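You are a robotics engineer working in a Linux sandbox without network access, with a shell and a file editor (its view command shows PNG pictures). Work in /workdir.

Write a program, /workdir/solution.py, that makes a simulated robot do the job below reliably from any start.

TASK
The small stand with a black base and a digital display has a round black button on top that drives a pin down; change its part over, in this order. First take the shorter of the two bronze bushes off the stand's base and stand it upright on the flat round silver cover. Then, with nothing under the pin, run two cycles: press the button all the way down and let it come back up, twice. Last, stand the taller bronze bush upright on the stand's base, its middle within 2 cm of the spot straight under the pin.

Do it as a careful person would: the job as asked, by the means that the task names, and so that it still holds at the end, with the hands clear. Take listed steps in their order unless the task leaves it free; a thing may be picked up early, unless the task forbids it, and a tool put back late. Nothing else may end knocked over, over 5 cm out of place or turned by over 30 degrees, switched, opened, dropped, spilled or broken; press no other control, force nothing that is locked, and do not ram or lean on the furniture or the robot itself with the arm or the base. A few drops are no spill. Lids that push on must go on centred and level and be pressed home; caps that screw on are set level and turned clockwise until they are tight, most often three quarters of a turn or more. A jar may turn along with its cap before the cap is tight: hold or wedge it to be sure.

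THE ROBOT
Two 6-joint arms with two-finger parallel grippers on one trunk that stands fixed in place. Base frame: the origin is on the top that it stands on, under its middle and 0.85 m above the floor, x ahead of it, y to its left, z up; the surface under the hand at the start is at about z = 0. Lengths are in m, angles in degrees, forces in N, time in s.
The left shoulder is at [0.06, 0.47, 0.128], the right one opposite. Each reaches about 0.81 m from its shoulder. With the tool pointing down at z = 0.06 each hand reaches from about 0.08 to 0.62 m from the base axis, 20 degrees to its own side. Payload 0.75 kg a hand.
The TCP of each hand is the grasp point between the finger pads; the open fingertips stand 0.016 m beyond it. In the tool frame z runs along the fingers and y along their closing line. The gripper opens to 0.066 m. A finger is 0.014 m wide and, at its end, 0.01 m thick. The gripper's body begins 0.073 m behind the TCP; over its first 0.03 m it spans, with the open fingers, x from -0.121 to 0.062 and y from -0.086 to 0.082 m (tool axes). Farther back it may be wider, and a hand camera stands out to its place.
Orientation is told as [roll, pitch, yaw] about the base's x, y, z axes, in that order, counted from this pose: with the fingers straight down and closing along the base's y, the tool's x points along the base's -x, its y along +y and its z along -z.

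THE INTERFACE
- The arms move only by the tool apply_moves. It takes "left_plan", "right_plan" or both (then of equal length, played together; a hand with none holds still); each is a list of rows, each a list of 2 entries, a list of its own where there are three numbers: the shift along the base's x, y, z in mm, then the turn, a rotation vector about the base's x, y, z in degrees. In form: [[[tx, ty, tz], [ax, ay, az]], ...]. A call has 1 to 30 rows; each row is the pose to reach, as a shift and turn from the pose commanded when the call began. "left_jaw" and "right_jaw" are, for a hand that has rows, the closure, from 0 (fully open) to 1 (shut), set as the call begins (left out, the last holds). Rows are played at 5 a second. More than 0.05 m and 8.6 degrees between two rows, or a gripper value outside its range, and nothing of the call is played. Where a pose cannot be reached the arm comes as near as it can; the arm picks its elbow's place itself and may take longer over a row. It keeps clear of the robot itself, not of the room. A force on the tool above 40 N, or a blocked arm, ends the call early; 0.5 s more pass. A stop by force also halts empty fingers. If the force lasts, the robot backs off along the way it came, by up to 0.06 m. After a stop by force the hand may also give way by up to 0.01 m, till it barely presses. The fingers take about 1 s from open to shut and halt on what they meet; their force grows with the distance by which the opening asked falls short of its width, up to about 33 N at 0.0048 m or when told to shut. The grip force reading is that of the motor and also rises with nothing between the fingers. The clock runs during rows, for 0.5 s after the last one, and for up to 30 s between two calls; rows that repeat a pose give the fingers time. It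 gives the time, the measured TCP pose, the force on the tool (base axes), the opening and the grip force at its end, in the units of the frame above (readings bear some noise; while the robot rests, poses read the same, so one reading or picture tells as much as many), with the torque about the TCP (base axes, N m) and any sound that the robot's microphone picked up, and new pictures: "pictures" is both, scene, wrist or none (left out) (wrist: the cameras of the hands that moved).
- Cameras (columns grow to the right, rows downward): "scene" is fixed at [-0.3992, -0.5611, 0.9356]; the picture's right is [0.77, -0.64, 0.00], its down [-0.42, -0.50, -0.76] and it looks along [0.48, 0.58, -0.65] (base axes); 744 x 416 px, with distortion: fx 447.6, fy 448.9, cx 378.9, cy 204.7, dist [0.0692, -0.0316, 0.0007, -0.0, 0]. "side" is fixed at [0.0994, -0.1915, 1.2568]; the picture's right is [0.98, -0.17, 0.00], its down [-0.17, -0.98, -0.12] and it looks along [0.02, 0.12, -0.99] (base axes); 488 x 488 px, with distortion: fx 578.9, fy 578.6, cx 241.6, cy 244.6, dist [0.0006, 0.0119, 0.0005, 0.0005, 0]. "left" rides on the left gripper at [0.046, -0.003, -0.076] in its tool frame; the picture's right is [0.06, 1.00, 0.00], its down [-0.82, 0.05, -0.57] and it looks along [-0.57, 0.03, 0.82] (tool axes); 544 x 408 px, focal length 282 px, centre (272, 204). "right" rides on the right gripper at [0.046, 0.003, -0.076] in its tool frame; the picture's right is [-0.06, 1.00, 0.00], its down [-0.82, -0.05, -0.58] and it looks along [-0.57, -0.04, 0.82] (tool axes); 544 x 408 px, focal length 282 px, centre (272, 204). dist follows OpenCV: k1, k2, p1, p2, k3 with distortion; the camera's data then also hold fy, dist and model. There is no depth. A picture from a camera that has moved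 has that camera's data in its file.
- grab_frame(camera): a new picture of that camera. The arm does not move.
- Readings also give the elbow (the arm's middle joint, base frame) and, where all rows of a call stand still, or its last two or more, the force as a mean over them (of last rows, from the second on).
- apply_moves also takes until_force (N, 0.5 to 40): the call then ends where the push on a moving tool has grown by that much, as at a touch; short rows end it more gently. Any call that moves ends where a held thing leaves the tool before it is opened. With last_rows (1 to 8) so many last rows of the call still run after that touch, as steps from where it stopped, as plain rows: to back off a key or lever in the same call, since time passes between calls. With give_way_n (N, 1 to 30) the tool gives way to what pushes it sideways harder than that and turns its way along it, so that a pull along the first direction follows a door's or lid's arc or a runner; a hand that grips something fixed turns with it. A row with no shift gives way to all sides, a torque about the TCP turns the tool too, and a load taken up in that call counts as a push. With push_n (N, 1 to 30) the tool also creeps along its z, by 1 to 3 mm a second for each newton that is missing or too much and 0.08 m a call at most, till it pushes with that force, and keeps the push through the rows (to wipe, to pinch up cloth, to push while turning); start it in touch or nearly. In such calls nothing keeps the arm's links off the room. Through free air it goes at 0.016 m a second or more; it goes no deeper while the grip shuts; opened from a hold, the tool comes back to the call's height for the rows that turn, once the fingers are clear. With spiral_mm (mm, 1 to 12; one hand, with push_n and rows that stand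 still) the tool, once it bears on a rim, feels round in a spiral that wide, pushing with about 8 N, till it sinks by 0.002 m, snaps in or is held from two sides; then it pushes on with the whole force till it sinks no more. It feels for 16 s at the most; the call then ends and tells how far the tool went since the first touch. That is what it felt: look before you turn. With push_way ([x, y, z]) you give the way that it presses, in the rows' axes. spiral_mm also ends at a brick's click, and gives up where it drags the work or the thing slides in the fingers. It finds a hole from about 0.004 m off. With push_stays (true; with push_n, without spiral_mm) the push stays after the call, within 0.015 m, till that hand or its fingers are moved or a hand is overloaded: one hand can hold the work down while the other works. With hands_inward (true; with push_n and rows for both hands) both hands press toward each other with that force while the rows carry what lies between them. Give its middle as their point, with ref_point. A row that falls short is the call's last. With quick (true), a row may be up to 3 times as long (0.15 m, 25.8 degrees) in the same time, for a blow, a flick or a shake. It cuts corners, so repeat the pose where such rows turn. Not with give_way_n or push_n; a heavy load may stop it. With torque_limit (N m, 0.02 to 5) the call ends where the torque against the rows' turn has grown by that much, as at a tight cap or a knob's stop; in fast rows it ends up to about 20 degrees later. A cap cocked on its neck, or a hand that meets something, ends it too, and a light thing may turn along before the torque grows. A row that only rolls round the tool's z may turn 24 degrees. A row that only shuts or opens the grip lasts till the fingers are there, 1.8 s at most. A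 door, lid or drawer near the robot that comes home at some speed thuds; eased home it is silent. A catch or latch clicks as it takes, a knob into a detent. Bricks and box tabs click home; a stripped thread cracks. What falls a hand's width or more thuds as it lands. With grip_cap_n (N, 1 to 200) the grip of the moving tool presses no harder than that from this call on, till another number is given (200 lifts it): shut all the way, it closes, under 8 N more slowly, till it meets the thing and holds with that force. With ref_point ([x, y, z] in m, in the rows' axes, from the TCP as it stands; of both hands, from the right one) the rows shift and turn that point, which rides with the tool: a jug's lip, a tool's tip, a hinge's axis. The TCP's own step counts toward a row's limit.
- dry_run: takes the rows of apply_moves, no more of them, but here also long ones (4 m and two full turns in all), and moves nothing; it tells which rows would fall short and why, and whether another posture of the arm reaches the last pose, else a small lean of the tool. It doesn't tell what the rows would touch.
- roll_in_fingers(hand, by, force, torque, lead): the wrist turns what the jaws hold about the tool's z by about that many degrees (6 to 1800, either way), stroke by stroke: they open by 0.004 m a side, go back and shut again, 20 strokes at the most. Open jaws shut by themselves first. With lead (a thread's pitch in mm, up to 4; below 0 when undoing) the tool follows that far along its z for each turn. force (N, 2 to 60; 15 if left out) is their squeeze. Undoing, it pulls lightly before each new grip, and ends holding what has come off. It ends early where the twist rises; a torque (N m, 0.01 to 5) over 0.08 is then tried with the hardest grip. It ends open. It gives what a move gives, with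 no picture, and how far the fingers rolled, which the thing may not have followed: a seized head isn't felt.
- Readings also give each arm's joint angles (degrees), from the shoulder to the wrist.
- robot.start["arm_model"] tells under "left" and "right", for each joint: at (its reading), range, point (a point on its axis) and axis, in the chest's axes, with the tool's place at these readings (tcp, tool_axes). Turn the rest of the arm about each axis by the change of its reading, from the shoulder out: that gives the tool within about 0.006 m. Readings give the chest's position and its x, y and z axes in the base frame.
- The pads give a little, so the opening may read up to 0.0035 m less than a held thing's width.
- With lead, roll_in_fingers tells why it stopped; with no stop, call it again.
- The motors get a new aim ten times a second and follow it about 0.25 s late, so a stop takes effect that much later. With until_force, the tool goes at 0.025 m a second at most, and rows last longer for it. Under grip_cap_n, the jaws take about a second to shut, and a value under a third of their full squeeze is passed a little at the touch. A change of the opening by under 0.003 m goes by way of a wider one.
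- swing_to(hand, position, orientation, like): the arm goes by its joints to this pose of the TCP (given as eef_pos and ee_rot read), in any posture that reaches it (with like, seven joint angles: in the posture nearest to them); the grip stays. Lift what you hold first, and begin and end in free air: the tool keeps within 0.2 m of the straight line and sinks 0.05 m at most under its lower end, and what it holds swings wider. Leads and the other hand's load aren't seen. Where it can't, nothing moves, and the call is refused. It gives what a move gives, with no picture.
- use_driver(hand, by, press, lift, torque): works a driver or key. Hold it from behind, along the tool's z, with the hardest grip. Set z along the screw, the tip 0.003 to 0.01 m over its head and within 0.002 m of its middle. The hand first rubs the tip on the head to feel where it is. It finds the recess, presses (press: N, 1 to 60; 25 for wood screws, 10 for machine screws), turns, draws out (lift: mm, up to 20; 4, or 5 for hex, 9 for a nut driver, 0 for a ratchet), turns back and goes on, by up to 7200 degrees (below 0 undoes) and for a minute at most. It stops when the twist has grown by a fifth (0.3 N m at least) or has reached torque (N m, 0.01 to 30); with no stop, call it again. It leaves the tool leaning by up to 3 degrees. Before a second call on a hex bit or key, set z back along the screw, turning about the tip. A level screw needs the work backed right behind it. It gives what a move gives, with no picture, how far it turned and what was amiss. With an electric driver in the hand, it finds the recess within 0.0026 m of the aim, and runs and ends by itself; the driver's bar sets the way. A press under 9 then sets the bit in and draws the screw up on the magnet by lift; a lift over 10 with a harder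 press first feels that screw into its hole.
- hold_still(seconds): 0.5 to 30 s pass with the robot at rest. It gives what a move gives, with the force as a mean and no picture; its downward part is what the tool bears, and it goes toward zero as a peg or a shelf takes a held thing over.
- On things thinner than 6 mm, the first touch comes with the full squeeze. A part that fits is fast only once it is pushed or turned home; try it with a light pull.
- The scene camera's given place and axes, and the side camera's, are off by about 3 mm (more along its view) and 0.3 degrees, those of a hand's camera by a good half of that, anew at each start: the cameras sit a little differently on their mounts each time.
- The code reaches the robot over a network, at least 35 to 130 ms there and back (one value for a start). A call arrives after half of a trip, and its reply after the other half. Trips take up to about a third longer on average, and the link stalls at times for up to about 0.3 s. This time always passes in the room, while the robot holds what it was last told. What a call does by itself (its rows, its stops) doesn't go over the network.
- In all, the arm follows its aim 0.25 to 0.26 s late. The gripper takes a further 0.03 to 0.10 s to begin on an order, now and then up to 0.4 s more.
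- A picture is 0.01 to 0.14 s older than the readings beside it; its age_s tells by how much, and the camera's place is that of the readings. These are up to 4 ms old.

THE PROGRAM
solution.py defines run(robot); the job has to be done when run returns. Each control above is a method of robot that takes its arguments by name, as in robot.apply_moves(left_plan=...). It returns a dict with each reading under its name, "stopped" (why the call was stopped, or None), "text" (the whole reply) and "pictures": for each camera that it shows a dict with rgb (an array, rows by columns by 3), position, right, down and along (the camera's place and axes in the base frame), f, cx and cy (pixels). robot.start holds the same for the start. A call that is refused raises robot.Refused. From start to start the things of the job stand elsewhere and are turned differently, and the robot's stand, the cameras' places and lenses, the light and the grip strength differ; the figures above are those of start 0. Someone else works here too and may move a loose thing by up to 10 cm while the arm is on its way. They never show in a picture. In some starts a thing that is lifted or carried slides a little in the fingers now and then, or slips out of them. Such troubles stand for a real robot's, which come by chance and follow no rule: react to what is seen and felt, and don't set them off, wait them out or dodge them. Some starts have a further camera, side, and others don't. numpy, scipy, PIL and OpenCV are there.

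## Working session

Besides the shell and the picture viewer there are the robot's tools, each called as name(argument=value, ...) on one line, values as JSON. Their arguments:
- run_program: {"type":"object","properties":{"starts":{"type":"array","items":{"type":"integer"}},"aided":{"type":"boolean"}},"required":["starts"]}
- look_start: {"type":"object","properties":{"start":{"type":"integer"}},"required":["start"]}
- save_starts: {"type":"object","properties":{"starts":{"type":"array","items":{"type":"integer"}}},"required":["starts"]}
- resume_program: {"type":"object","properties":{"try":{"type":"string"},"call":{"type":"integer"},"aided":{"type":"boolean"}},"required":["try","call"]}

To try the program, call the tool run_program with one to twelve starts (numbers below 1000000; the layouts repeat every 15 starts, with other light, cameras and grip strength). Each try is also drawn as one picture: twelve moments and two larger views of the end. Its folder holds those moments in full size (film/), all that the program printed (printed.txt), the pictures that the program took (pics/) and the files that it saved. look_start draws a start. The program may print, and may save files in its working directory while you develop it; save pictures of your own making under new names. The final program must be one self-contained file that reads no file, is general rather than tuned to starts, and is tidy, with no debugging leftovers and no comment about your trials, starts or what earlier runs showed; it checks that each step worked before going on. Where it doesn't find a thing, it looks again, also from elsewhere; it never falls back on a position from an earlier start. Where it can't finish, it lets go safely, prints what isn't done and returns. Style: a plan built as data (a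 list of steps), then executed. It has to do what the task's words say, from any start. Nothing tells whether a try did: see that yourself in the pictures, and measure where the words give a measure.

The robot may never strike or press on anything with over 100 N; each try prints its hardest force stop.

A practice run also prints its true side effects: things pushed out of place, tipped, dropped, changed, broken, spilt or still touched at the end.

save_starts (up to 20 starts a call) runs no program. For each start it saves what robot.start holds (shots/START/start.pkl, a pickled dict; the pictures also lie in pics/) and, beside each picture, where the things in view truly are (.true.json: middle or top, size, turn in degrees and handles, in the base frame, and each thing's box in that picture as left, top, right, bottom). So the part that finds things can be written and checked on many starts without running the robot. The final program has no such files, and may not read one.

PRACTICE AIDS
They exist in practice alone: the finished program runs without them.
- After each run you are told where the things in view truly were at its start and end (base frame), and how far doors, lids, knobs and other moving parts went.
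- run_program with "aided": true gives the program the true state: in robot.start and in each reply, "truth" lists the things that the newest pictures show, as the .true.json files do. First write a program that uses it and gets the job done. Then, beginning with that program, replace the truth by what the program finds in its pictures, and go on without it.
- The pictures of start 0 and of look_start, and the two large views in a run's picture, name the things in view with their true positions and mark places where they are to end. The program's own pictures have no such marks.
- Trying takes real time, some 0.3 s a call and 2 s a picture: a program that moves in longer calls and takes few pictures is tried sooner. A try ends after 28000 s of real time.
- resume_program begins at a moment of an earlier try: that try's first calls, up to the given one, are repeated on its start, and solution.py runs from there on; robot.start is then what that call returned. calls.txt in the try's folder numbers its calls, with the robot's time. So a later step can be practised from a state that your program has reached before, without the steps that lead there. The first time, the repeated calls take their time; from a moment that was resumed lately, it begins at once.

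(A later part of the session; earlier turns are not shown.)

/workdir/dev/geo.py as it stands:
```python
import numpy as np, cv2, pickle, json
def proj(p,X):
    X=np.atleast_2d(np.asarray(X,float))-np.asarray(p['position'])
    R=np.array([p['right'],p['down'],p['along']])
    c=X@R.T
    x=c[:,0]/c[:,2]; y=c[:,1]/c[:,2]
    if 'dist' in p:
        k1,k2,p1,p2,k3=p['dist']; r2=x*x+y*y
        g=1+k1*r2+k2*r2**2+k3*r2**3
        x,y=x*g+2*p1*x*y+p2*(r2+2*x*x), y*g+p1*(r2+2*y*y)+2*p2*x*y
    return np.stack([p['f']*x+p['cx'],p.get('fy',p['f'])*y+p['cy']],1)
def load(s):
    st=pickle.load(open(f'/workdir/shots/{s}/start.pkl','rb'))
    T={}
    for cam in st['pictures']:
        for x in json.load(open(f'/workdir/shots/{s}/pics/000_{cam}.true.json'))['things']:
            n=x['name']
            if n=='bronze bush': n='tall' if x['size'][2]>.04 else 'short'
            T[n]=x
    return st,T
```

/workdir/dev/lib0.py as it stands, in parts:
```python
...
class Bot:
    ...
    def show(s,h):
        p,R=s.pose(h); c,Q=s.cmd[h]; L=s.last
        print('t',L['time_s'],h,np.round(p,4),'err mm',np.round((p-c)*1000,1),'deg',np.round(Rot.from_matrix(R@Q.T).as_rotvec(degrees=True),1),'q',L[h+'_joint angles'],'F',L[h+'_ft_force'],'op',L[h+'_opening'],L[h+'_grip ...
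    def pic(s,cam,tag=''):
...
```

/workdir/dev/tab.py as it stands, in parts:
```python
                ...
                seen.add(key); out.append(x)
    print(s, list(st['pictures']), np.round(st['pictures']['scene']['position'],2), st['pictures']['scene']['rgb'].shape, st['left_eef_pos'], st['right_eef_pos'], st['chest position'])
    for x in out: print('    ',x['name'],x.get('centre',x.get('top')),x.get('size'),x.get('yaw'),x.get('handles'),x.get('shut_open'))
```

```bash
mkdir -p /workdir/src; cd /workdir; cat > src/a_geometry.py <<'E'
"""Change the part over on the height gauge.

The fixed cameras find the stand, the cover and the two bushes. The hand comes
in leaning, so that it passes under the gauge's head, and its own camera
measures where it truly is before each grasp, press and release.
Lengths are in metres and angles in degrees; a pose is a 4 x 4 matrix.
"""
import itertools
from collections import namedtuple

import cv2
import numpy as np
from scipy.spatial.transform import Rotation

# --------------------------------------------------------------------- parts

BUSH_RADIUS = 0.02
BUSH_HEIGHT = {"short": 0.032, "tall": 0.05}
GRIP_HEIGHT = {"short": 0.019, "tall": 0.031}   # of the TCP over the bush's foot
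COVER_RADIUS, COVER_TOP = 0.07, 0.012
BASE_TOP, BUTTON_TOP, STROKE = 0.045, 0.309, 0.07


class Trouble(Exception):
    """A step did not go as it should."""


# ------------------------------------------------------------------ geometry

def turn(axis, degrees):
    """Rotation matrices about a coordinate axis (0, 1 or 2)."""
    angle = np.radians(degrees)
    i, j = (axis + 1) % 3, (axis + 2) % 3
    matrix = np.zeros(np.shape(angle) + (3, 3))
    matrix[..., axis, axis] = 1
    matrix[..., i, i] = matrix[..., j, j] = np.cos(angle)
    matrix[..., j, i] = np.sin(angle)
    matrix[..., i, j] = -np.sin(angle)
    return matrix


def pose(position=(0, 0, 0), rotation=np.eye(3)):
    position = np.asarray(position, float)
    matrix = np.zeros(position.shape[:-1] + (4, 4))
    matrix[..., :3, :3], matrix[..., :3, 3], matrix[..., 3, 3] = rotation, position, 1
    return matrix


def carry(frame, points):
    """Points given in a frame, as seen from outside it."""
    return points @ np.swapaxes(frame[..., :3, :3], -1, -2) + frame[..., None, :3, 3]


def unit(vectors):
    return vectors / np.maximum(np.linalg.norm(vectors, axis=-1, keepdims=True), 1e-12)


def wrap(degrees):
    return (degrees + 180) % 360 - 180


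def apart(first, second):
    """Distance over the bench between two poses."""
    return np.linalg.norm(first[:2, 3] - second[:2, 3])


def hand_pose(ways):
    """Poses of waypoints [x, y, z, heading, lean]; lean 0 is fingers down, 90 level."""
    ways = np.asarray(ways, float)
    return pose(ways[..., :3], turn(2, ways[..., 3]) @ turn(1, 180 - ways[..., 4]))


def waypoint(hand):
    """The waypoint nearest to a hand's pose."""
    heading = np.degrees(np.arctan2(-hand[0, 1], hand[1, 1]))
    fingers = turn(2, -heading) @ hand[:3, 2]
    return np.r_[hand[:3, 3], heading, np.degrees(np.arctan2(fingers[0], -fingers[2]))]


def shifted(way, back=0.0, up=0.0, lean=0.0):
    """A waypoint drawn back against its heading, raised and leant further."""
    heading = np.radians(way[3])
    return way + [-back * np.cos(heading), -back * np.sin(heading), up, 0, lean]


def densify(ways, step=0.02, degrees=5.0):
    """The waypoints with others between them, no more than a step apart."""
    dense = [ways[0]]
    for start, end in zip(ways, ways[1:]):
        change = end - start
        count = max(np.linalg.norm(change[:3]) / step, np.linalg.norm(change[3:]) / degrees, 1)
        dense.extend(np.linspace(start, end, int(np.ceil(count)) + 1)[1:])
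    return np.array(dense)


class Solid(namedtuple("Solid", "frame half round margin")):
    """A box or a cylinder about its frame's z, and the room to leave around it."""

    def moved(self, frame):
        return self._replace(frame=frame @ self.frame)

    def distance(self, points):
        local = np.abs((points - self.frame[:3, 3]) @ self.frame[:3, :3])
        if self.round:
            local = np.stack([np.hypot(local[..., 0], local[..., 1]), local[..., 2]], -1)
        beyond = local - (self.half[1:] if self.round else self.half)
        return np.linalg.norm(np.maximum(beyond, 0), axis=-1) + np.minimum(beyond.max(-1), 0)

    def hides(self, eye, points):
        """Which of the points lie behind this solid, as seen from the eye."""
        eye, points = [(p - self.frame[:3, 3]) @ self.frame[:3, :3] for p in (eye, points)]
        rays = points - eye + 1e-12
        ends = np.sort([(side * self.half - eye) / rays for side in (-1, 1)], axis=0)
        enter, leave = ends[0].max(-1), ends[1].min(-1)
        if self.round:
            square = (rays[..., :2] ** 2).sum(-1)
            middle = -(rays[..., :2] @ eye[:2]) / square
            chord = middle ** 2 - (eye[:2] @ eye[:2] - self.half[0] ** 2) / square
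            reach = np.sign(chord) * np.sqrt(np.abs(chord))
            enter, leave = np.maximum(enter, middle - reach), np.minimum(leave, middle + reach)
        return (np.minimum(leave, 1) - np.maximum(enter, 0)) * np.linalg.norm(rays, axis=-1) > 0.003


def box(x, y, z, margin=0.025):
    spans = np.array([x, y, z], float)
    return Solid(pose(spans.mean(1)), np.abs(spans[:, 1] - spans[:, 0]) / 2, False, margin)


def post(x, y, z, radius, margin=0.025):
    return box((x - radius, x + radius), (y - radius, y + radius), z, margin)._replace(round=True)


def rod(start, end, radius, margin=0.025):
    start, end = np.asarray(start, float), np.asarray(end, float)
    along = unit(end - start)
    across = unit(np.cross(along, np.eye(3)[np.argmin(np.abs(along))]))
    frame = pose((start + end) / 2, np.stack([across, np.cross(along, across), along], 1))
    return Solid(frame, np.array([radius, radius, np.linalg.norm(end - start) / 2]), True, margin)


def stand_parts(pressed=0.0):
    """The stand, from the bench under its pin; x runs from the display to the column."""
    return {
        "base": box((-0.068, 0.162), (-0.08, 0.08), (0, BASE_TOP), 0.014),
        "column": post(0.124, 0, (BASE_TOP, 0.285), 0.014),
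        "bracket": box((0.016, 0.14), (-0.018, 0.018), (0.177, 0.205)),
        "head": box((-0.018, 0.016), (-0.04, 0.04), (0.161, 0.221), 0.018),
        "foot": post(0, 0, (0.115 - pressed, 0.121 - pressed), 0.022, 0.01),
        "pin": post(0, 0, (0.121 - pressed, 0.297 - pressed), 0.004),
        "button": post(0, 0, (0.297 - pressed, BUTTON_TOP - pressed), 0.014, 0.018),
    }


def bush_solid(name):
    """A bush, from its middle."""
    return post(0, 0, np.array([-0.5, 0.5]) * BUSH_HEIGHT[name], BUSH_RADIUS, 0.02)


COVER = post(0, 0, (0, COVER_TOP), COVER_RADIUS, 0.014)
BENCH = box((-1, 1), (-1.5, 1.5), (-1, 0), 0.01)
MAST = [post(0, 0, (0, 0.045), 0.05), post(0, 0, (0, 0.1), 0.045),
        rod((0, 0, 0.09), (-0.16, 0, 0.58), 0.02), box((-0.18, -0.05), (-0.08, 0.08), (0.58, 0.76))]
E
cat > src/b_arm.py <<'E'


# ---------------------------------------------------------------------- arms

def hand_spheres(opening):
    """Spheres [x, y, z, radius] in the tool frame that fill the gripper and wrist."""
    spheres = [(0.051, 0, -0.087, 0.011), (0.03, 0, -0.092, 0.01), (0, 0, -0.12, 0.033),
               (0, 0, -0.16, 0.034), (0, 0, -0.2, 0.036), (-0.05, 0, -0.13, 0.015)]
    for side in (-1, 1):
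        spheres += [(-0.105, side * 0.011, -0.112, 0.015), (-0.08, side * 0.011, -0.125, 0.015),
                    (0, side * (opening / 2 + 0.004), 0.009, 0.007)]
        for edge in (-1, 1):
            spheres += [(edge * x, side * (opening / 2 + y), z, radius) for x, y, z, radius in
                        ((0.006, 0.006, -0.01, 0.008), (0.012, 0.011, -0.032, 0.01),
                         (0.018, 0.015, -0.057, 0.012))]
            spheres += [(edge * 0.014, side * y, -0.09, 0.015) for y in (0.014, 0.042, 0.068)]
    return np.array(spheres)


class Arm:
    """One arm: its kinematics and its moves.

    The wrist is always bent the same way, which suits a low, leaning hand.
    """

    HOLD = 0.03            # a bush keeps the fingers at least this far apart
    FINGERS_DOWN = np.diag([-1.0, 1.0, -1.0])

    def __init__(self, robot, side):
        self.robot, self.side, self.reading = robot, side, robot.start
        model = robot.start["arm_model"][side]
        points = np.array(model["point"])
        upper, fore = points[3] - points[1], points[5] - points[3]
        self.shoulder = points[1] + robot.start["chest position"]
        self.lengths = [np.linalg.norm(v) for v in (upper, fore, model["tcp"] - points[5])]
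        self.crook = np.degrees(np.arctan2(upper[0], upper[2])) - model["at"][1]
        self.mirror = np.sign(model["axis"][0][2]) ** np.array([1, 0, 0, 1, 0, 1])
        self.limits = np.delete(model["range"], 2, 0)
        self.home = self.joints()
        self.aimed, self.moving = self.home, np.zeros(6)
        self.error = pose()    # the true tool frame within the frame that is read
        self.parked = True

    def read(self, name):
        return self.reading[f"{self.side}_{name}"]

    def joints(self):
        return np.delete(self.read("joint angles"), 2) * self.mirror

    def read_pose(self):
        rotation = Rotation.from_euler("xyz", self.read("ee_rot"), degrees=True).as_matrix()
        return pose(self.read("eef_pos"), rotation @ self.FINGERS_DOWN)

    def pose(self):
        return self.read_pose() @ self.error

    def holds(self):
        return self.HOLD < self.read("opening") < 2 * BUSH_RADIUS + 0.014

    def forward(self, joints):
        """The elbow, the wrist and the tool's pose at these joint angles."""
        q = np.moveaxis(joints, -1, 0)
        swivel = turn(2, q[0])
        forearm = swivel @ turn(1, q[1] + q[2])
        tool = forearm @ turn(2, q[3]) @ turn(1, q[4]) @ turn(2, q[5])
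        elbow = self.shoulder + self.lengths[0] * (swivel @ turn(1, q[1] + self.crook))[..., 2]
        wrist = elbow + self.lengths[1] * forearm[..., 2]
        return elbow, wrist, pose(wrist + self.lengths[2] * tool[..., 2], tool)

    def inverse(self, poses):
        """Joint angles for tool poses; not a number where they are out of reach."""
        upper, fore, tool = self.lengths
        x, y, z = np.moveaxis(poses[..., :3, 3] - tool * poses[..., :3, 2] - self.shoulder, -1, 0)
        span = np.sqrt(x * x + y * y + z * z)
        span = np.where((span > 0.05) & (span < upper + fore - 0.002), span, np.nan)
        swivel, slope = np.degrees([np.arctan2(y, x), np.arctan2(np.hypot(x, y), z)])
        raised, dropped = [np.degrees(np.arccos((a * a + span * span - b * b) / (2 * a * span)))
                           for a, b in ((upper, fore), (fore, upper))]
        forearm = turn(2, swivel) @ turn(1, slope + dropped)
        wrist = np.swapaxes(forearm, -1, -2) @ poses[..., :3, :3]
        angles = np.degrees([np.arctan2(-wrist[..., 1, 2], -wrist[..., 0, 2]),
                             -np.arccos(np.clip(wrist[..., 2, 2], -1, 1)),
                             np.arctan2(-wrist[..., 2, 1], wrist[..., 2, 0])])
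        return np.stack([swivel, slope - raised - self.crook, raised + dropped + self.crook, *angles], -1)

    def ease(self, joints):
        """1 or more where a path keeps well off the arm's limits, 0 or less where it fails."""
        if np.isnan(joints).any() or np.abs(np.diff(joints, axis=0)).max(initial=0) > 40:
            return -1.0
        play = np.minimum(joints - self.limits[:, 0], self.limits[:, 1] - joints).min()
        bent_wrist = -joints[:, 4].max()
        bent_elbow = joints[:, 2].min() - self.crook
        return min(play / 15, (bent_wrist - 6) / 20, (bent_elbow - 15) / 30)

    def spheres(self, joints, opening, load=None):
        """Centres and radii of spheres that fill the arm, and a load given in the tool frame."""
        elbow, wrist, tool = self.forward(joints)
        hand = hand_spheres(opening)
        if load is not None:
            hand = np.vstack([hand, load])
        links = [elbow + share * (wrist - elbow) for share in np.linspace(0, 0.88, 8)]
        links += [elbow + share * (self.shoulder - elbow) for share in (0.2, 0.4, 0.6)]
        radii = np.r_[hand[:, 3], 0.05, 0.045, [0.03] * 9]
        return np.concatenate([carry(tool, hand[:, :3]), np.stack(links, -2)], -2), radii

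    def commanded(self, joints, moving):
        """The pose to command so that the soft joints come to rest at these angles.

        Each joint sags under the weight it bears, and trails by its friction.
        """
        elbow, wrist, tool = self.forward(joints)
        weight = tool[..., :3, 3] - 0.1 * tool[..., :3, 2]
        swivel = turn(2, joints[..., 0])
        forearm = swivel @ turn(1, joints[..., 1] + joints[..., 2]) @ turn(2, joints[..., 3])
        lever = [-np.cross(axis, weight - point)[..., 2] for axis, point in
                 ((swivel[..., 1], self.shoulder), (forearm[..., 2], wrist), (forearm[..., 1], wrist))]
        sag, lag = np.zeros(joints.shape), np.full(joints.shape, 0.22)
        sag[..., 1], sag[..., 2], sag[..., 3], sag[..., 4] = 2.7 * lever[0], 0.3, 4 * lever[1], 3 * lever[2]
        lag[..., 1], lag[..., 2] = 0.35 + 1.5 * np.abs(lever[0]), 0.45
        return self.forward(joints - sag + lag * moving)[2]

    def rows(self, path):
        """Rows for a path of joint angles, and the way each joint last moves on it."""
        base = self.commanded(self.aimed, self.moving)
        rows, moving, last = [], self.moving, self.aimed
        for joints in path:
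            changed = np.abs(joints - last) > 0.15
            moving = np.where(changed, np.sign(joints - last), moving)
            last = np.where(changed, joints, last)
            aim = self.commanded(joints, moving)
            rotation = Rotation.from_matrix(aim[:3, :3] @ base[:3, :3].T).as_rotvec(degrees=True)
            rows.append([(1000 * (aim[:3, 3] - base[:3, 3])).tolist(), rotation.tolist()])
        return rows, moving

    def solve(self, ways):
        return self.inverse(hand_pose(ways) @ np.linalg.inv(self.error))

    def path(self, ways, step=0.02):
        """Joint angles from where the hand is aimed, through the waypoints."""
        start = waypoint(self.forward(self.aimed)[2] @ self.error)
        start[3] = ways[0][3] + wrap(start[3] - ways[0][3])
        return self.solve(densify([start, *ways], step, min(4.5, 300 * step))[1:])

    def may_go(self, ways):
        """Whether the robot's own check lets the hand pass through the waypoints."""
        path = self.path(ways)
        rows, _ = self.rows(path[np.unique(np.linspace(0, len(path) - 1, 30).astype(int))])
        try:
            return "short" not in self.robot.dry_run(**{f"{self.side}_plan": rows})["text"]
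        except self.robot.Refused:
            return False

    def send(self, rows, **options):
        self.reading = self.robot.apply_moves(**{f"{self.side}_plan": rows}, **options)
        if self.reading["stopped"]:
            self.take_stock()
            self.moving = np.zeros(6)
            raise Trouble(f"the {self.side} hand was stopped: {self.reading['stopped']}")

    def take_stock(self):
        """Count the next move from where the arm has got to."""
        self.aimed = self.joints() if self.parked else self.inverse(self.read_pose())

    def go(self, *ways, step=0.02, touching=False):
        """Move through the waypoints; returns by how much the hand is off the last one."""
        path = self.path(ways, step)
        if np.isnan(path).any():
            raise Trouble(f"the {self.side} hand cannot reach that far")
        for part in np.array_split(path, int(np.ceil(len(path) / 29))):
            rows, self.moving = self.rows(part)
            self.aimed = part[-1]
            self.send(rows + rows[-1:])
        miss = self.pose()[:3, 3] - ways[-1][:3]
        if not touching:
            self.take_stock()
        return miss

    def reach(self, *ways, step=0.008, within=0.002):
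        """Move through the waypoints and settle on the last."""
        miss = self.go(*ways, step=step)
        for _ in range(3):
            if np.linalg.norm(miss) < within or np.linalg.norm(miss) > 0.012:
                break
            miss = self.go(ways[-1], step=step)
        if np.linalg.norm(miss) > 0.012:
            raise Trouble(f"the {self.side} hand fell {np.linalg.norm(miss):.3f} m short")

    def grip(self, closure):
        self.send([[[0, 0, 0], [0, 0, 0]]] * 7, **{f"{self.side}_jaw": closure})

    def swing(self, joints):
        """Go to these joint angles by the joints."""
        aim = self.forward(joints)[2]
        angles = Rotation.from_matrix(aim[:3, :3] @ self.FINGERS_DOWN).as_euler("xyz", degrees=True)
        self.reading = self.robot.swing_to(
            hand=self.side, position=aim[:3, 3].tolist(), orientation=angles.tolist(),
            like=np.insert(joints * self.mirror, 2, 0).tolist())
        self.parked = self.joints()[4] > 0
        self.moving = np.sign(joints - self.aimed)
        self.take_stock()
        if self.reading["stopped"] or np.abs(self.joints() - joints).max() > 10:
            raise Trouble(f"the {self.side} arm did not finish its swing")
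E
cat > dev/t_kin.py <<'E'
import sys,pickle,types; sys.path.insert(0,'dev')
exec(open('src/a_geometry.py').read()+open('src/b_arm.py').read())
np.set_printoptions(suppress=True,linewidth=200,precision=4)
for s in (0,4,8):
  st=pickle.load(open(f'shots/{s}/start.pkl','rb')); rb=types.SimpleNamespace(start=st)
  for side in('left','right'):
    a=Arm(rb,side); print(a.shoulder,np.array(a.lengths),a.crook,a.mirror,(a.forward(a.home)[2]-a.read_pose())[:3,3])
D=pickle.load(open('runs/005_start8/D.pkl','rb'))
for h,c,q,r in D[::12]:
    a=Arm(rb,h); a.reading=r; print(h,a.inverse(a.read_pose())-a.joints(), waypoint(a.read_pose()), np.abs(a.forward(a.inverse(a.read_pose()))[2]-a.read_pose()).max())
E
python3 dev/t_kin.py
```

```text
[0.0602 0.4699 0.128 ] [0.3059 0.3    0.1997] 11.239039622091097 [-1.  1.  1. -1.  1. -1.] [ 0.0002 -0.0005 -0.0004]
[ 0.0602 -0.4701  0.128 ] [0.3059 0.3    0.1998] 11.235853659156847 [1. 1. 1. 1. 1. 1.] [ 0.0003 -0.      0.0003]
[0.0599 0.47   0.1279] [0.3059 0.2999 0.1997] 11.23730734752537 [-1.  1.  1. -1.  1. -1.] [-0.0001 -0.0003  0.0001]
[ 0.0599 -0.47    0.1279] [0.3059 0.3    0.1997] 11.22150273587407 [1. 1. 1. 1. 1. 1.] [-0.0002  0.0001 -0.0001]
[0.06  0.47  0.128] [0.3059 0.3001 0.1998] 11.215853659156844 [-1.  1.  1. -1.  1. -1.] [ 0.0002  0.0001 -0.0003]
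[ 0.06  -0.47   0.128] [0.3059 0.3    0.1997] 11.232951356988561 [1. 1. 1. 1. 1. 1.] [-0.0001  0.     -0.0003]
right [ 0.0027 -0.0288  0.0355 -0.0849 -0.0264  0.1261] [ 0.2004 -0.1501  0.2498 19.9694 63.9004] 2.6281060661048627e-16
right [-0.0451  0.0409 -0.0013 -0.1418 -0.0117  0.2076] [ 0.198  -0.0244  0.1439 29.5693 63.4107] 3.3306690738754696e-16
right [-0.0178 -0.0641 -0.0344 -0.1438 -0.0011  0.2166] [ 0.1511 -0.0505  0.1299 70.1339 62.5004] 6.106226635438361e-16
right [ 0.0059 -0.0431 -0.0388  0.0455 -0.0781  0.037 ] [ 0.0628 -0.2718  0.1371 10.1907 64.1147] 3.3306690738754696e-16
right [-0.0373 -0.0137  0.0896 -0.0651  0.0588  0.0184] [ 0.1991 -0.1502  0.2941 10.2082 63.1042] 3.3306690738754696e-16
left [-0.036   0.0658 -0.0407  0.0234 -0.121  -0.0913] [  0.1483   0.1004   0.1618 -19.6896  63.6   ] 5.331022082111225e-16
left [-0.0429 -0.0317  0.0313  0.0056 -0.0433 -0.0844] [  0.2008  -0.0761   0.1927 -39.6599  63.3095] 1.1102230246251565e-16
```

```bash
cd /workdir; cat > src/d_planner.py <<'E'


# ------------------------------------------------------------------ planning

LEAN = 63.0            # passes under the head, yet keeps the hand's camera off the bench
PRESS_LEAN = 50.0
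FINGERTIP = np.array([0.006, 0, 0.016])    # the edge of the shut fingers that presses
OPEN, ENOUGH = 0.066, 0.45                 # ENOUGH: the least share of a solid's margin to keep


def lane(way):
    """The way in to a grasp or release: far look, near look, just above, there."""
    return [shifted(way, 0.1, 0.055, -10), shifted(way, 0.055, 0.012), shifted(way, 0, 0.008), way]


def press_lane(stand, heading):
    """The way in to the button: look, behind and above, just above, pressed home."""
    way = np.r_[stand[:2, 3], BUTTON_TOP, heading, PRESS_LEAN]
    way[:3] -= hand_pose(way)[:3, :3] @ FINGERTIP
    return [shifted(way, 0.1, -0.045), shifted(way, 0.06, 0.02), shifted(way, 0, 0.02),
            shifted(way, 0, -STROKE)]


def load_spheres(name, held):
    """The rims of a bush that lies at this pose in the tool frame."""
    ring = (BUSH_RADIUS - 0.004) * turn(2, np.arange(0, 360, 45))[..., 0]
    rims = np.vstack([ring + [0, 0, end * (BUSH_HEIGHT[name] / 2 - 0.004)] for end in (-1, 1)])
    return np.c_[carry(held, rims), np.full(len(rims), 0.004)]


def clearance(arm, joints, solids, opening=OPEN, load=None):
    """The least share of its margin that a path leaves to any solid or limit, up to 1."""
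    least = min(arm.ease(joints), 1.0)
    if least > 0:
        centres, radii = arm.spheres(joints, opening, load)
        least = min(least, *((s.distance(centres) - radii).min() / s.margin for s in solids))
    return least


def ranked(arm, lanes, solids, heading, opening=OPEN):
    """The passable lanes with their merit, best first: roomy, and near the wished heading."""
    found = []
    for ways in lanes:
        joints = arm.solve(densify(ways))
        room = clearance(arm, joints, solids, opening)
        if room >= ENOUGH:
            found.append((room + 0.1 * min(arm.ease(joints), 1.5)
                          - abs(wrap(ways[-1][3] - heading)) / 400, ways))
    return sorted(found, key=lambda entry: -entry[0])


def routes(arm, start, end, solids, opening=OPEN, load=None):
    """Passable routes between two waypoints: the roomy ones first, of these the low and direct."""
    ends = min(clearance(arm, arm.solve([way]), solids, opening, load) for way in (start, end))
    tight = []
    for rise, bulge, spin in itertools.product(
            (None, 0, 0.03, 0.07, 0.12, 0.2, 0.3), (0, 0.06, -0.06, 0.12), (0, 1)):
        change = wrap(end[3] - start[3])
        goal = np.r_[end[:3], start[3] + change - spin * np.copysign(360, change), end[4]]
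        ways = [(start + goal) / 2 + [bulge, 0, 0, 0, 0], goal]
        if rise is not None:
            ways = [np.r_[way[:2], max(start[2], end[2]) + rise, way[3:]] for way in [start, *ways]] + [goal]
        room = clearance(arm, arm.solve(densify([start, *ways])), solids, opening, load)
        if room >= max(0.9 * ends, 0.05):
            yield ways
        elif room >= min(ENOUGH, 0.9 * ends) and room > 0:
            tight.append((room, ways))
    yield from (ways for _, ways in sorted(tight, key=lambda entry: -entry[0]))
E
cat > dev/t_plan.py <<'E'
import sys,pickle,types,time; sys.path.insert(0,'dev')
exec(open('src/a_geometry.py').read()+open('src/b_arm.py').read()+open('src/d_planner.py').read())
from geo import load
np.set_printoptions(suppress=True,linewidth=200,precision=3)
ring=[.325,.225,.325,.325,.425,.325,.425,.475,.425,.225,.375,.325,.425,.325,.225]
for s in range(15):
    st,T=load(s); rb=types.SimpleNamespace(start=st); arms=[Arm(rb,x) for x in('right','left')]
    S=pose([*T['gauge table']['top'][:2],0]); C=pose([*T['bearing cover']['centre'][:2],0]); B=pose(T['tall']['centre'])
    cy=ring[s]-.238
    fixed=[BENCH,*MAST,box((.18,.575),(cy-.036,cy+.07),(0,.09)),box((.19,.59),(cy+.06,1),(0,.08)),box((.24,.54),(cy+.09,1),(0,.21)),box((.185,.57),(-1,S[1,3]-.2),(0,.062))]
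    for a in arms: fixed+=[post(*a.shoulder[:2],(0,.02),.11),post(*a.shoulder[:2],(0,.075),.065),box((-.14,0),(a.shoulder[1]-.05,a.shoulder[1]+.05),(0,.075))]
    base=fixed+[p.moved(S) for p in stand_parts().values()]+[COVER.moved(C)]
    tall=[bush_solid('tall').moved(B)]; short=[bush_solid('short').moved(C@pose([0,0,.028]))]
    t=time.time(); out=[]
    for a in arms:
        def best(x,y,z,sol,hs):
            r=ranked(a,[lane(np.array([x,y,z,h,LEAN])) for h in hs],sol,0)
            return '%4.0f:%.2f(%d)'%(r[0][1][-1][3],r[0][0],len(r)) if r else '     --     '
        sh=range(-40,41,5); al=range(-180,180,10)
        r=ranked(a,[press_lane(S,h)[:3] for h in range(-60,61,10)],base,0,0)
        out.append(' '.join([a.side[0],best(S[0,3]-.003,S[1,3],.064,base+tall,sh),best(*C[:2,3],.031,base+tall,al),'|',best(*B[:2,3],.031,base+short,al),best(*S[:2,3],.076,base+short,sh),'| %4.0f:%.2f'%(r[0][1][-1][3],r[0][0]) if r else '| --']))
    print(s,*out,round(time.time()-t,1))
E
python3 dev/t_plan.py
```

```text
0 r    0:0.72(10)   20:0.65(10) |      --         0:1.15(11) |   10:1.12 l  -10:0.69(5) -130:0.37(3) |  -80:0.34(2)   -5:1.12(7) |  -50:0.68 0.5
1 r    0:0.72(12)    0:0.70(6) |   30:1.07(7)    0:1.15(11) |   10:1.12 l      --           --      |      --           --      | -- 0.4
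2 r    0:0.72(13)    0:0.67(7) |  110:0.87(9)    0:1.15(11) |    0:1.14 l  -25:0.61(4)      --      |      --       -20:0.71(3) | -- 0.5
3 r    0:0.72(9)   10:0.69(8) |      --         0:1.15(10) |   10:1.12 l   -5:0.70(4) -130:0.36(3) |  -20:1.10(9)   -5:1.13(6) |  -40:0.77 0.6
4 r    0:0.72(13)    0:0.72(6) |   60:0.90(4)    0:1.15(11) |   10:1.12 l  -25:0.65(6)      --      | -160:0.72(5)  -10:0.98(5) | -- 0.7
5 r    0:0.72(11)   10:0.64(6) |  100:0.89(4)    0:1.15(11) |   10:1.12 l  -15:0.68(5) -120:0.35(3) |      --        -5:1.10(6) |  -50:0.57 0.7
6 r   15:0.68(4)      --      |      --        15:0.92(4) |   50:0.68 l   15:0.66(3)      --      |  -20:1.10(8)   15:0.90(4) |  -10:1.12 0.7
7 r    0:0.72(12)   10:0.68(8) |  120:0.85(2)    0:1.15(11) |   10:1.11 l    0:0.71(9) -120:0.42(3) |  -50:1.02(4)    0:1.14(8) |  -40:0.99 0.6
8 r    0:0.72(13)    0:0.64(5) |  130:0.81(4)    0:1.15(11) |   10:1.12 l  -25:0.64(5) -110:0.37(2) |      --       -15:0.86(4) | -- 0.7
9 r    0:0.72(9)   10:0.68(14) |      --         0:1.15(10) |   10:1.12 l      --           --      |      --           --      | -- 0.7
10 r    0:0.72(13)    0:0.65(6) |   50:0.81(9)    0:1.15(11) |   10:1.12 l  -25:0.56(2)      --      | -160:0.46(3)  -25:0.52(1) | -- 0.7
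11 r    0:0.72(9)    0:0.65(4) |  100:0.89(3)    0:1.15(11) |   10:1.12 l  -10:0.69(4)      --      |      --        -5:1.12(7) |  -50:0.68 0.6
12 r    0:0.72(13)   20:0.67(15) |  130:0.41(2)    0:1.15(11) |   10:1.12 l  -25:0.64(5) -130:0.39(3) |  -70:0.51(1)  -15:0.87(4) | -- 0.6
13 r   15:0.68(5)   10:0.69(7) |      --        15:0.92(4) |   20:1.09 l   10:0.61(2)      --      |    0:1.14(8)   10:0.74(2) |  -30:1.03 0.5
14 r    0:0.72(11)   10:0.68(11) |   40:0.63(1)    0:1.15(11) |   10:1.12 l      --           --      |      --           --      | -- 0.5
```

```bash
cd /workdir; cat >> dev/t_plan.py <<'E'
    def why(a,ways,sol):
        j=a.solve(densify(ways)); e=a.ease(j)
        if e<=-1: return 'X'
        c,r=a.spheres(j,OPEN); d=[((q.distance(c)-r)/q.margin) for q in sol]; k=int(np.argmin([x.min() for x in d])); i=np.unravel_index(d[k].argmin(),d[k].shape)
        play=np.minimum(j-a.limits[:,0],a.limits[:,1]-j).min(0)
        return 'ease %.2f (play j%d %.0f, wr %.0f, elb %.0f) room %.2f solid %d at %s sph %d pt %d'%(e,play.argmin(),play.min(),-j[:,4].max(),j[:,2].min(),d[k].min(),k,sol[k].frame[:3,3],i[1],i[0])
    if s==0: print(why(arms[0],lane(np.array([S[0,3]-.003,S[1,3],.064,0,LEAN])),base),why(arms[0],lane(np.array([*C[:2,3],.031,20,LEAN])),base),sep='\n')
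    if s==9:
        for h in range(0,180,20): print(h,why(arms[0],lane(np.array([*B[:2,3],.031,h,LEAN])),base+short))
    if s==6:
        for h in range(0,180,20): print(h,why(arms[0],lane(np.array([*C[:2,3],.031,h,LEAN])),base+tall))
    if s==0:
        for h in range(0,-180,-20): print(h,why(arms[1],lane(np.array([*B[:2,3],.031,h,LEAN])),base+short))
E
python3 dev/t_plan.py | grep -v ' | '
```

```text
ease 2.32 (play j4 35, wr 62, elb 106) room 0.57 solid 15 at [ 0.38  -0.074  0.022] sph 8 pt 8
ease 1.34 (play j4 20, wr 75, elb 122) room 0.57 solid 22 at [ 0.035 -0.184  0.006] sph 23 pt 8
0 ease 0.70 (play j4 11, wr 85, elb 88) room -1.66 solid 2 at [0.   0.   0.05] sph 20 pt 8
-20 ease 1.72 (play j4 26, wr 71, elb 110) room -0.70 solid 2 at [0.   0.   0.05] sph 14 pt 8
-40 ease 2.66 (play j4 41, wr 59, elb 130) room 0.15 solid 1 at [0.    0.    0.022] sph 16 pt 7
-60 ease 1.95 (play j2 29, wr 48, elb 142) room 0.26 solid 1 at [0.    0.    0.022] sph 8 pt 8
-80 ease 0.75 (play j2 18, wr 21, elb 148) room 0.47 solid 1 at [0.    0.    0.022] sph 8 pt 7
-100 ease 0.96 (play j2 19, wr 25, elb 148) room 0.49 solid 5 at [0.377 0.104 0.045] sph 35 pt 6
-120 ease 2.08 (play j2 31, wr 50, elb 140) room -0.98 solid 5 at [0.377 0.104 0.045] sph 35 pt 5
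-140 ease 2.59 (play j4 39, wr 61, elb 128) room -2.30 solid 7 at [0.39  0.589 0.105] sph 4 pt 1
-160 ease 1.60 (play j4 24, wr 73, elb 107) room -1.81 solid 7 at [0.39  0.589 0.105] sph 42 pt 4
0 ease 0.87 (play j4 13, wr 83, elb 67) room -1.87 solid 3 at [-0.08   0.     0.335] sph 43 pt 7
20 ease 2.15 (play j1 32, wr 65, elb 96) room -1.74 solid 2 at [0.   0.   0.05] sph 33 pt 4
40 ease 2.13 (play j1 40, wr 49, elb 111) room -1.80 solid 2 at [0.   0.   0.05] sph 35 pt 5
60 ease 1.18 (play j2 44, wr 30, elb 121) room -0.53 solid 2 at [0.   0.   0.05] sph 35 pt 6
80 ease 0.26 (play j2 38, wr 11, elb 125) room -0.11 solid 8 at [ 0.377 -0.564  0.031] sph 20 pt 4
100 ease 1.21 (play j1 44, wr 30, elb 121) room -0.24 solid 8 at [ 0.377 -0.564  0.031] sph 0 pt 3
120 ease 2.15 (play j1 39, wr 49, elb 111) room -0.16 solid 8 at [ 0.377 -0.564  0.031] sph 0 pt 2
140 ease 2.13 (play j1 32, wr 65, elb 95) room -0.30 solid 15 at [0.38  0.073 0.022] sph 17 pt 4
160 ease 0.82 (play j4 12, wr 83, elb 66) room -0.59 solid 15 at [0.38  0.073 0.022] sph 0 pt 6
0 ease 1.12 (play j4 17, wr 80, elb 95) room -1.80 solid 2 at [0.   0.   0.05] sph 35 pt 5
20 ease 2.15 (play j4 32, wr 66, elb 117) room -0.78 solid 2 at [0.   0.   0.05] sph 29 pt 6
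40 ease 2.40 (play j2 41, wr 54, elb 133) room -0.22 solid 23 at [ 0.088 -0.186  0.028] sph 17 pt 5
60 ease 1.57 (play j2 25, wr 37, elb 143) room -0.31 solid 23 at [ 0.088 -0.186  0.028] sph 0 pt 6
80 ease 0.25 (play j2 18, wr 11, elb 147) room -0.63 solid 23 at [ 0.088 -0.186  0.028] sph 0 pt 6
100 ease 1.51 (play j2 25, wr 36, elb 143) room -0.24 solid 23 at [ 0.088 -0.186  0.028] sph 31 pt 4
120 ease 2.37 (play j2 40, wr 53, elb 134) room 0.05 solid 23 at [ 0.088 -0.186  0.028] sph 35 pt 8
140 ease 2.20 (play j4 33, wr 65, elb 118) room -1.08 solid 18 at [ 0.332 -0.17   0.191] sph 4 pt 3
160 ease 1.17 (play j4 18, wr 79, elb 96) room -2.47 solid 18 at [ 0.332 -0.17   0.191] sph 43 pt 3
```

```bash
cd /workdir; cat > dev/t_sw.py <<'E'
import sys,pickle,types,time; sys.path.insert(0,'dev')
exec(open('src/a_geometry.py').read()+open('src/b_arm.py').read()+open('src/d_planner.py').read())
from geo import load
np.set_printoptions(suppress=True,linewidth=200,precision=3)
st,T=load(0); rb=types.SimpleNamespace(start=st); a=Arm(rb,'right')
sol=[BENCH,*MAST,box((.3,.55),(-.4,.4),(0,.31)),box((.24,.54),(-1,1),(0,.21))]
res=[]
for x,y,z,h,l in itertools.product((.12,.16,.2),(-.32,-.26,-.2),(.3,.36,.42),(0,20,40),(55,70,85)):
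    w=np.array([x,y,z,h,l]); q=a.solve([w])[0]
    e=a.ease(q[None])
    if e<1: continue
    for via in (None,[0,-35,80,0,100,0],[30,-35,85,0,90,0]):
        pts=[a.home]+([np.array(via)] if via else [])+[q]
        J=np.vstack([np.linspace(p,r,25) for p,r in zip(pts,pts[1:])]); c,r=a.spheres(J,OPEN)
        d=[(s.distance(c)-r).min() for s in sol]
        tcp=a.forward(J[-25:])[2][:,:3,3]; dev=np.linalg.norm(np.cross(tcp-tcp[0],unit(tcp[-1]-tcp[0])),axis=1).max()
        res.append((min(d),via,w,q,dev,tcp[:,2].min()))
for v in (None,[0,-35,80,0,100,0],[30,-35,85,0,90,0]):
    for r in sorted([r for r in res if r[1]==v and r[4]<.19],key=lambda r:-r[0])[:5]: print(r)
E
python3 dev/t_sw.py
```

```text
(np.float64(0.006792102702427811), None, array([ 0.2 , -0.32,  0.42, 40.  , 70.  ]), array([  97.804,  -59.139,  117.967,  124.757,  -75.442, -131.577]), np.float64(0.153194561414641), np.float64(0.32625046249672945))
(np.float64(0.005290099683568978), None, array([ 0.2 , -0.26,  0.42, 40.  , 70.  ]), array([  92.581,  -48.775,  115.656,  125.824,  -66.993, -127.481]), np.float64(0.15103701961455965), np.float64(0.32625046249672945))
(np.float64(0.005003081189100151), None, array([ 0.16, -0.26,  0.42, 40.  , 70.  ]), array([ 116.218,  -46.961,  115.037,  113.713,  -85.413, -115.33 ]), np.float64(0.16381677890928756), np.float64(0.32625046249672945))
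(np.float64(0.0044901215403991895), None, array([ 0.2 , -0.32,  0.42, 40.  , 85.  ]), array([ 119.783,  -64.76 ,  129.593,   98.929,  -82.942, -116.166]), np.float64(0.13108950549149487), np.float64(0.32625046249672945))
(np.float64(0.004168166608988339), None, array([ 0.2 , -0.2 ,  0.42, 40.  , 70.  ]), array([  91.545,  -37.963,  111.079,  124.035,  -62.622, -122.45 ]), np.float64(0.14825279546667428), np.float64(0.32625046249672945))
(np.float64(0.027209196760019254), [0, -35, 80, 0, 100, 0], array([ 0.16, -0.2 ,  0.42, 40.  , 85.  ]), array([110.334, -39.667, 121.924,  97.981, -71.309, -99.925]), np.float64(0.183834938194151), np.float64(0.41999999999999993))
(np.float64(0.027209196760019254), [0, -35, 80, 0, 100, 0], array([ 0.2 , -0.26,  0.42, 40.  , 85.  ]), array([  98.773,  -53.379,  127.395,  104.858,  -61.804, -111.133]), np.float64(0.18890576139711016), np.float64(0.41999999999999993))
(np.float64(0.027209196760019254), [0, -35, 80, 0, 100, 0], array([ 0.2, -0.2,  0.3, 40. , 85. ]), array([ 95.097, -39.884, 145.16 ,  85.374, -55.052, -74.84 ]), np.float64(0.1664312709784036), np.float64(0.3))
(np.float64(0.027209196760019254), [0, -35, 80, 0, 100, 0], array([ 0.2 , -0.2 ,  0.36, 40.  , 85.  ]), array([ 95.097, -42.109, 134.619,  94.347, -55.021, -90.433]), np.float64(0.1670462044150152), np.float64(0.36))
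(np.float64(0.027209196760019254), [0, -35, 80, 0, 100, 0], array([ 0.2 , -0.2 ,  0.42, 40.  , 85.  ]), array([  95.097,  -41.433,  122.799,  101.871,  -56.601, -103.779]), np.float64(0.16640913905503832), np.float64(0.42000000000000004))
(np.float64(0.01921886191766952), [30, -35, 85, 0, 90, 0], array([ 0.12, -0.2 ,  0.42, 40.  , 85.  ]), array([123.103, -36.092, 119.996,  95.737, -83.702, -96.713]), np.float64(0.18774288654743546), np.float64(0.42000000000000004))
(np.float64(0.01921886191766952), [30, -35, 85, 0, 90, 0], array([ 0.16, -0.2 ,  0.3 , 40.  , 85.  ]), array([110.334, -37.682, 144.037,  89.342, -69.743, -74.395]), np.float64(0.18811660355666907), np.float64(0.30000000000000004))
(np.float64(0.01921886191766952), [30, -35, 85, 0, 90, 0], array([ 0.16, -0.2 ,  0.36, 40.  , 85.  ]), array([110.334, -40.13 , 133.647,  94.05 , -70.124, -88.06 ]), np.float64(0.18567041435116519), np.float64(0.36000000000000004))
(np.float64(0.01921886191766952), [30, -35, 85, 0, 90, 0], array([ 0.16, -0.2 ,  0.42, 40.  , 85.  ]), array([110.334, -39.667, 121.924,  97.981, -71.309, -99.925]), np.float64(0.1747654654837622), np.float64(0.41999999999999993))
(np.float64(0.01921886191766952), [30, -35, 85, 0, 90, 0], array([ 0.2 , -0.26,  0.42, 40.  , 85.  ]), array([  98.773,  -53.379,  127.395,  104.858,  -61.804, -111.133]), np.float64(0.18914092470443722), np.float64(0.41999999999999993))
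```

```bash
cd /workdir; python3 - <<'E'
import re
p='src/a_geometry.py'; s=open(p).read()
s=s.replace('"short": 0.019, "tall": 0.031}','"short": 0.021, "tall": 0.032}'); open(p,'w').write(s)
p='src/b_arm.py'; s=open(p).read()
s=s.replace("(0, side * (opening / 2 + 0.004), 0.009, 0.007)]","(0, side * (opening / 2 + 0.003), 0.011, 0.004)]")
s=s.replace("((0.006, 0.006, -0.01, 0.008),","((0.006, 0.006, -0.01, 0.007),")
s=s.replace('''    FINGERS_DOWN = np.diag([-1.0, 1.0, -1.0])
''','''    FINGERS_DOWN = np.diag([-1.0, 1.0, -1.0])
    RAISED = np.array([0, -35, 80, 0, 100, 0.0])         # the right arm's joints on its way
    READY = np.array([100, -45, 125, 100, -62, -100.0])  # from the rest posture to the work
''')
s+='''
    def unpark(self):
        if self.parked:
            self.swing(self.RAISED * self.mirror)
            self.swing(self.READY * self.mirror)

    def ready_way(self):
        return waypoint(self.forward(self.READY * self.mirror)[2])

    def park(self):
        """From the ready posture to rest, high over the arm's own side of the bench."""
        self.swing(self.RAISED * self.mirror)
'''
open(p,'w').write(s)
E
cat > dev/e_truth.py <<'E'

import pickle
class Job:
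    def __init__(s,robot):
        s.robot=robot; s.arms=[Arm(robot,x) for x in('right','left')]; s.log=[]; s.w={}; s.see(robot.start)
    def see(s,r):
        for t in r.get('truth',[]):
            n=t['name']
            if n=='bronze bush': s.w['tall' if max(t['size'])>.045 else 'short']=pose(t['centre'])
            if n=='bearing cover': s.w['cover']=pose([*t['centre'][:2],0])
            if n=='gauge table': s.w['stand']=pose([*t['top'][:2],0])
            if n=='metal ring': s.cy=min(getattr(s,'cy',9),t['centre'][1]-.238)
    def solids(s,skip=()):
        cy=s.cy; S=s.w['stand']
        f=[BENCH,*MAST,box((.18,.575),(cy-.036,cy+.07),(0,.09)),box((.19,.59),(cy+.06,1),(0,.08)),box((.24,.54),(cy+.09,1),(0,.21)),box((.185,.57),(-1,S[1,3]-.2),(0,.062))]
        for a in s.arms: f+=[post(*a.shoulder[:2],(0,.02),.11),post(*a.shoulder[:2],(0,.075),.065)]
        f+=[p.moved(S) for k,p in stand_parts().items() if k not in skip]+[COVER.moved(s.w['cover'])]
        return f+[bush_solid(n).moved(s.w[n]) for n in('short','tall') if n not in skip]
    def look(s,a,tag,cams=None):
        for c in cams or [a.side]:
            r=s.robot.grab_frame(camera=c); s.see(r)
            s.log.append(dict(tag=tag,cam=c,side=a.side,pic=r['pictures'][c],truth=r.get('truth'),w=dict(s.w),read={k:v for k,v in a.reading.items() if k not in('pictures','text','truth')}))
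        print('look',tag,np.round(waypoint(a.pose()),3),a.read('opening'),{k:np.round(v[:3,3],3).tolist() for k,v in s.w.items()})
    def travel(s,a,end,skip=(),opening=OPEN,load=None):
        a.unpark()
        for ways in routes(a,waypoint(a.pose()),end,s.solids(skip),opening,load):
            if a.may_go(ways):
                m=a.go(*ways); print('travel',len(ways),np.round(m*1000,1)); return
            print('refused')
        raise Trouble('no route')
    def reach(s,a,*ways):
        t=a.reading['time_s']; a.reach(*ways); print('reach',np.round((a.pose()[:3,3]-ways[-1][:3])*1000,1),round(a.reading['time_s']-t,1))
    def move(s,name,goal,z):
        best=None; P=s.w[name][:3,3]; G=s.w[goal][:3,3]
        for a in s.arms:
            hs=lambda st:range(-40,41,5) if st else range(-180,180,10)
            A=ranked(a,[lane(np.array([*P[:2],P[2]-BUSH_HEIGHT[name]/2+GRIP_HEIGHT[name],h,LEAN])) for h in hs(name=='short')],s.solids([name]),0)
            B=ranked(a,[lane(np.array([*G[:2],z+GRIP_HEIGHT[name],h,LEAN])) for h in hs(name=='tall')],s.solids([name]),0)
            if A and B and (best is None or min(A[0][0],B[0][0])>best[0]+.05): best=(min(A[0][0],B[0][0]),a,A[0][1],B[0][1])
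        if best is None: raise Trouble('no plan')
        m,a,A,B=best; print('plan',m,a.side,A[-1],B[-1])
        for o in s.arms:
            if o is not a and not o.parked: s.travel(o,o.ready_way()); o.park()
        a.unpark()
        a.grip(0); s.travel(a,A[0]); s.look(a,name+'_pick_far',[a.side,'scene','side'])
        if np.linalg.norm(s.w[name][:3,3]-P)>.004: print('MOVED'); return s.move(name,goal,z)
        s.reach(a,A[1]); s.look(a,name+'_pick_near')
        s.reach(a,A[2],A[3]); a.grip(1); s.look(a,name+'_held')
        s.reach(a,A[2],A[1]); s.look(a,name+'_out'); a.go(A[0])
        load=load_spheres(name,np.linalg.inv(hand_pose(A[3]))@pose(P))
        s.travel(a,B[0],[name],.04,load); s.look(a,name+'_put_far',[a.side,'scene','side'])
        B=lane(np.r_[s.w[goal][:2,3],B[3][2:]])
        s.reach(a,B[1]); s.look(a,name+'_put_near'); s.reach(a,B[2]); s.look(a,name+'_put_over')
        for d in (0,.003,.006):
            m=a.go(shifted(B[3],0,-d),step=.004,touching=True); print('down',d,np.round(m*1000,1),a.read('ft_force'))
        a.grip(0); s.look(a,name+'_released'); s.reach(a,B[2],B[1]); a.go(B[0]); s.look(a,name+'_done',[a.side,'scene','side'])
    def press(s):
        r=[(ranked(a,[press_lane(s.w['stand'],h) for h in range(-60,61,10)],s.solids(['pin','button']),0,0),a) for a in s.arms]
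        r=[(x[0][0]+.2*(not a.parked),x[0][1],a) for x,a in r if x]; m,L,a=max(r,key=lambda t:t[0]); print('press',m,a.side,L[-1])
        s.travel(a,L[0]); s.look(a,'press_look'); a.grip(1); a.go(L[1]); s.reach(a,L[2]); s.look(a,'press_over')
        for k in range(2):
            for d in ((.02,0,-.02,-.04,-.06,-.065,-.07,-.075,-.08) if k==0 else (-.08,)):
                m=a.go(shifted(L[3],0,STROKE+d),step=.008,touching=True); print('press',d,np.round(m*1000,1),a.read('ft_force'))
                if d in(-.04,-.08): s.look(a,'pressed')
            s.reach(a,L[2]); s.look(a,'press_up')
        a.go(L[1],L[0]); a.grip(0); s.look(a,'press_done')
def run(robot):
    j=Job(robot)
    try:
        j.move('short','cover',COVER_TOP); j.press(); j.move('tall','stand',BASE_TOP)
    except Trouble as e: print('TROUBLE',e)
    finally: pickle.dump(j.log,open('log.pkl','wb'))
E
cat src/a_geometry.py src/b_arm.py src/d_planner.py dev/e_truth.py > solution.py
```

```text
(no output)
```

run_program(starts=[1], aided=true)

```text
start 1: the program crashed; ended at 1 s after 2 calls; force stops 0; side effects: none; picture: runs/006_start1/film.png
truly, at the start (base frame, m): bronze bush middle [0.33, -0.284, 0.061], turned -90.0 degrees; bearing cover middle [0.152, -0.283, 0.006], turned -146.0 degrees; gauge plunger middle [0.333, -0.284, 0.203], slid to -0.0 (shut 0.0, open 0.07); bronze bush middle [0.135, -0.099, 0.025], turned -42.0 degrees; gauge table top [0.333, -0.284, 0.045], turned 180.0 degrees; metal ring middle [0.39, 0.55, 0.135], turned -86.0 degrees; twenty-sixth bench conveyor roller middle [0.39, 0.461, 0.044], turned to 0.0 degrees (shut 0.0, open 360.0); twenty-fifth bench conveyor roller middle [0.39, 0.507, 0.044], turned to 0.0 degrees (shut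 0.0, open 360.0); twenty-seventh bench conveyor roller middle [0.39, 0.415, 0.044], turned to 0.0 degrees (shut 0.0, open 360.0); twenty-fourth bench conveyor roller middle [0.39, 0.553, 0.044], turned to 0.0 degrees (shut 0.0, open 360.0); twenty-eighth bench conveyor roller middle [0.39, 0.37, 0.044], turned to 0.0 degrees (shut 0.0, open 360.0); metal ring middle [0.39, 0.225, 0.135], turned -100.0 degrees; twenty-third bench conveyor roller middle [0.39, 0.598, 0.044], turned to 0.0 degrees (shut 0.0, open 360.0); twenty-ninth bench conveyor roller middle [0.39, 0.324, 0.044], turned to -0.0 degrees (shut 0.0, open 360.0); height gauge middle [0.38, -0.284, 0.143], turned -90.0 degrees; twenty-second bench conveyor roller middle [0.39, 0.644, 0.044], turned to 0.0 degrees (shut 0.0, open 360.0)
truly, at the end (base frame, m): bronze bush middle [0.33, -0.284, 0.061], turned -90.0 degrees; bearing cover middle [0.152, -0.283, 0.006], turned -146.0 degrees; gauge plunger middle [0.333, -0.284, 0.203], slid to -0.0 (shut 0.0, open 0.07); bronze bush middle [0.135, -0.099, 0.025], turned -42.0 degrees; gauge table top [0.333, -0.284, 0.045], turned 180.0 degrees; metal ring middle [0.39, 0.55, 0.135], turned -86.0 degrees; twenty-sixth bench conveyor roller middle [0.39, 0.461, 0.044], turned to 0.0 degrees (shut 0.0, open 360.0); twenty-fifth bench conveyor roller middle [0.39, 0.507, 0.044], turned to 0.0 degrees (shut 0.0, open 360.0); twenty-seventh bench conveyor roller middle [0.39, 0.415, 0.044], turned to 0.0 degrees (shut 0.0, open 360.0); twenty-fourth bench conveyor roller middle [0.39, 0.553, 0.044], turned to 0.0 degrees (shut 0.0, open 360.0); twenty-eighth bench conveyor roller middle [0.39, 0.37, 0.044], turned to 0.0 degrees (shut 0.0, open 360.0); metal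 ring middle [0.39, 0.225, 0.135], turned -100.0 degrees; twenty-third bench conveyor roller middle [0.39, 0.598, 0.044], turned to 0.0 degrees (shut 0.0, open 360.0); twenty-ninth bench conveyor roller middle [0.39, 0.324, 0.044], turned to -0.0 degrees (shut 0.0, open 360.0); twenty-second bench conveyor roller middle [0.39, 0.644, 0.044], turned to 0.0 degrees (shut 0.0, open 360.0); thirtieth bench conveyor roller middle [0.39, 0.278, 0.044], turned to -0.0 degrees (shut 0.0, open 360.0)
truly, parts that move: gauge plunger slides from 0 (shut) to 70 (open) mm: -0 at the start, -0 to -0 on the way, -0 at the end; twenty-sixth bench conveyor roller turns from 0 (shut) to 360 (open) degrees: 0 at the start, 0 to 0 on the way, 0 at the end; twenty-fifth bench conveyor roller turns from 0 (shut) to 360 (open) degrees: 0 at the start, 0 to 0 on the way, 0 at the end; twenty-seventh bench conveyor roller turns from 0 (shut) to 360 (open) degrees: 0 at the start, 0 to 0 on the way, 0 at the end; twenty-fourth bench conveyor roller turns from 0 (shut) to 360 (open) degrees: 0 at the start, 0 to 0 on the way, 0 at the end; twenty-eighth bench conveyor roller turns from 0 (shut) to 360 (open) degrees: 0 at the start, 0 to 0 on the way, 0 at the end; twenty-third bench conveyor roller turns from 0 (shut) to 360 (open) degrees: 0 at the start, 0 to 0 on the way, 0 at the end; twenty-ninth bench conveyor roller turns from 0 (shut) to 360 (open) degrees: -0 at the start, -0 to -0 on the way, -0 at the end
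plan 0.9899393286446823 right [ 0.33  -0.284  0.066  0.    63.   ] [ 1.52e-01 -2.83e-01  3.30e-02  0.00e+00  6.30e+01]
Traceback (most recent call last):
  File "solution.py", line 516, in run
    j.move('short','cover',COVER_TOP); j.press(); j.move('tall','stand',BASE_TOP)
    ~~~~~~^^^^^^^^^^^^^^^^^^^^^^^^^^^
  File "solution.py", line 490, in move
    a.unpark()
    ~~~~~~~~^^
  File "solution.py", line 371, in unpark
    self.swing(self.READY * self.mirror)
    ~~~~~~~~~~^^^^^^^^^^^^^^^^^^^^^^^^^^
  File "solution.py", line 359, in swing
    self.reading = self.robot.swing_to(
                   ~~~~~~~~~~~~~~~~~~~^
Refused: it found no way there; nothing moved
```

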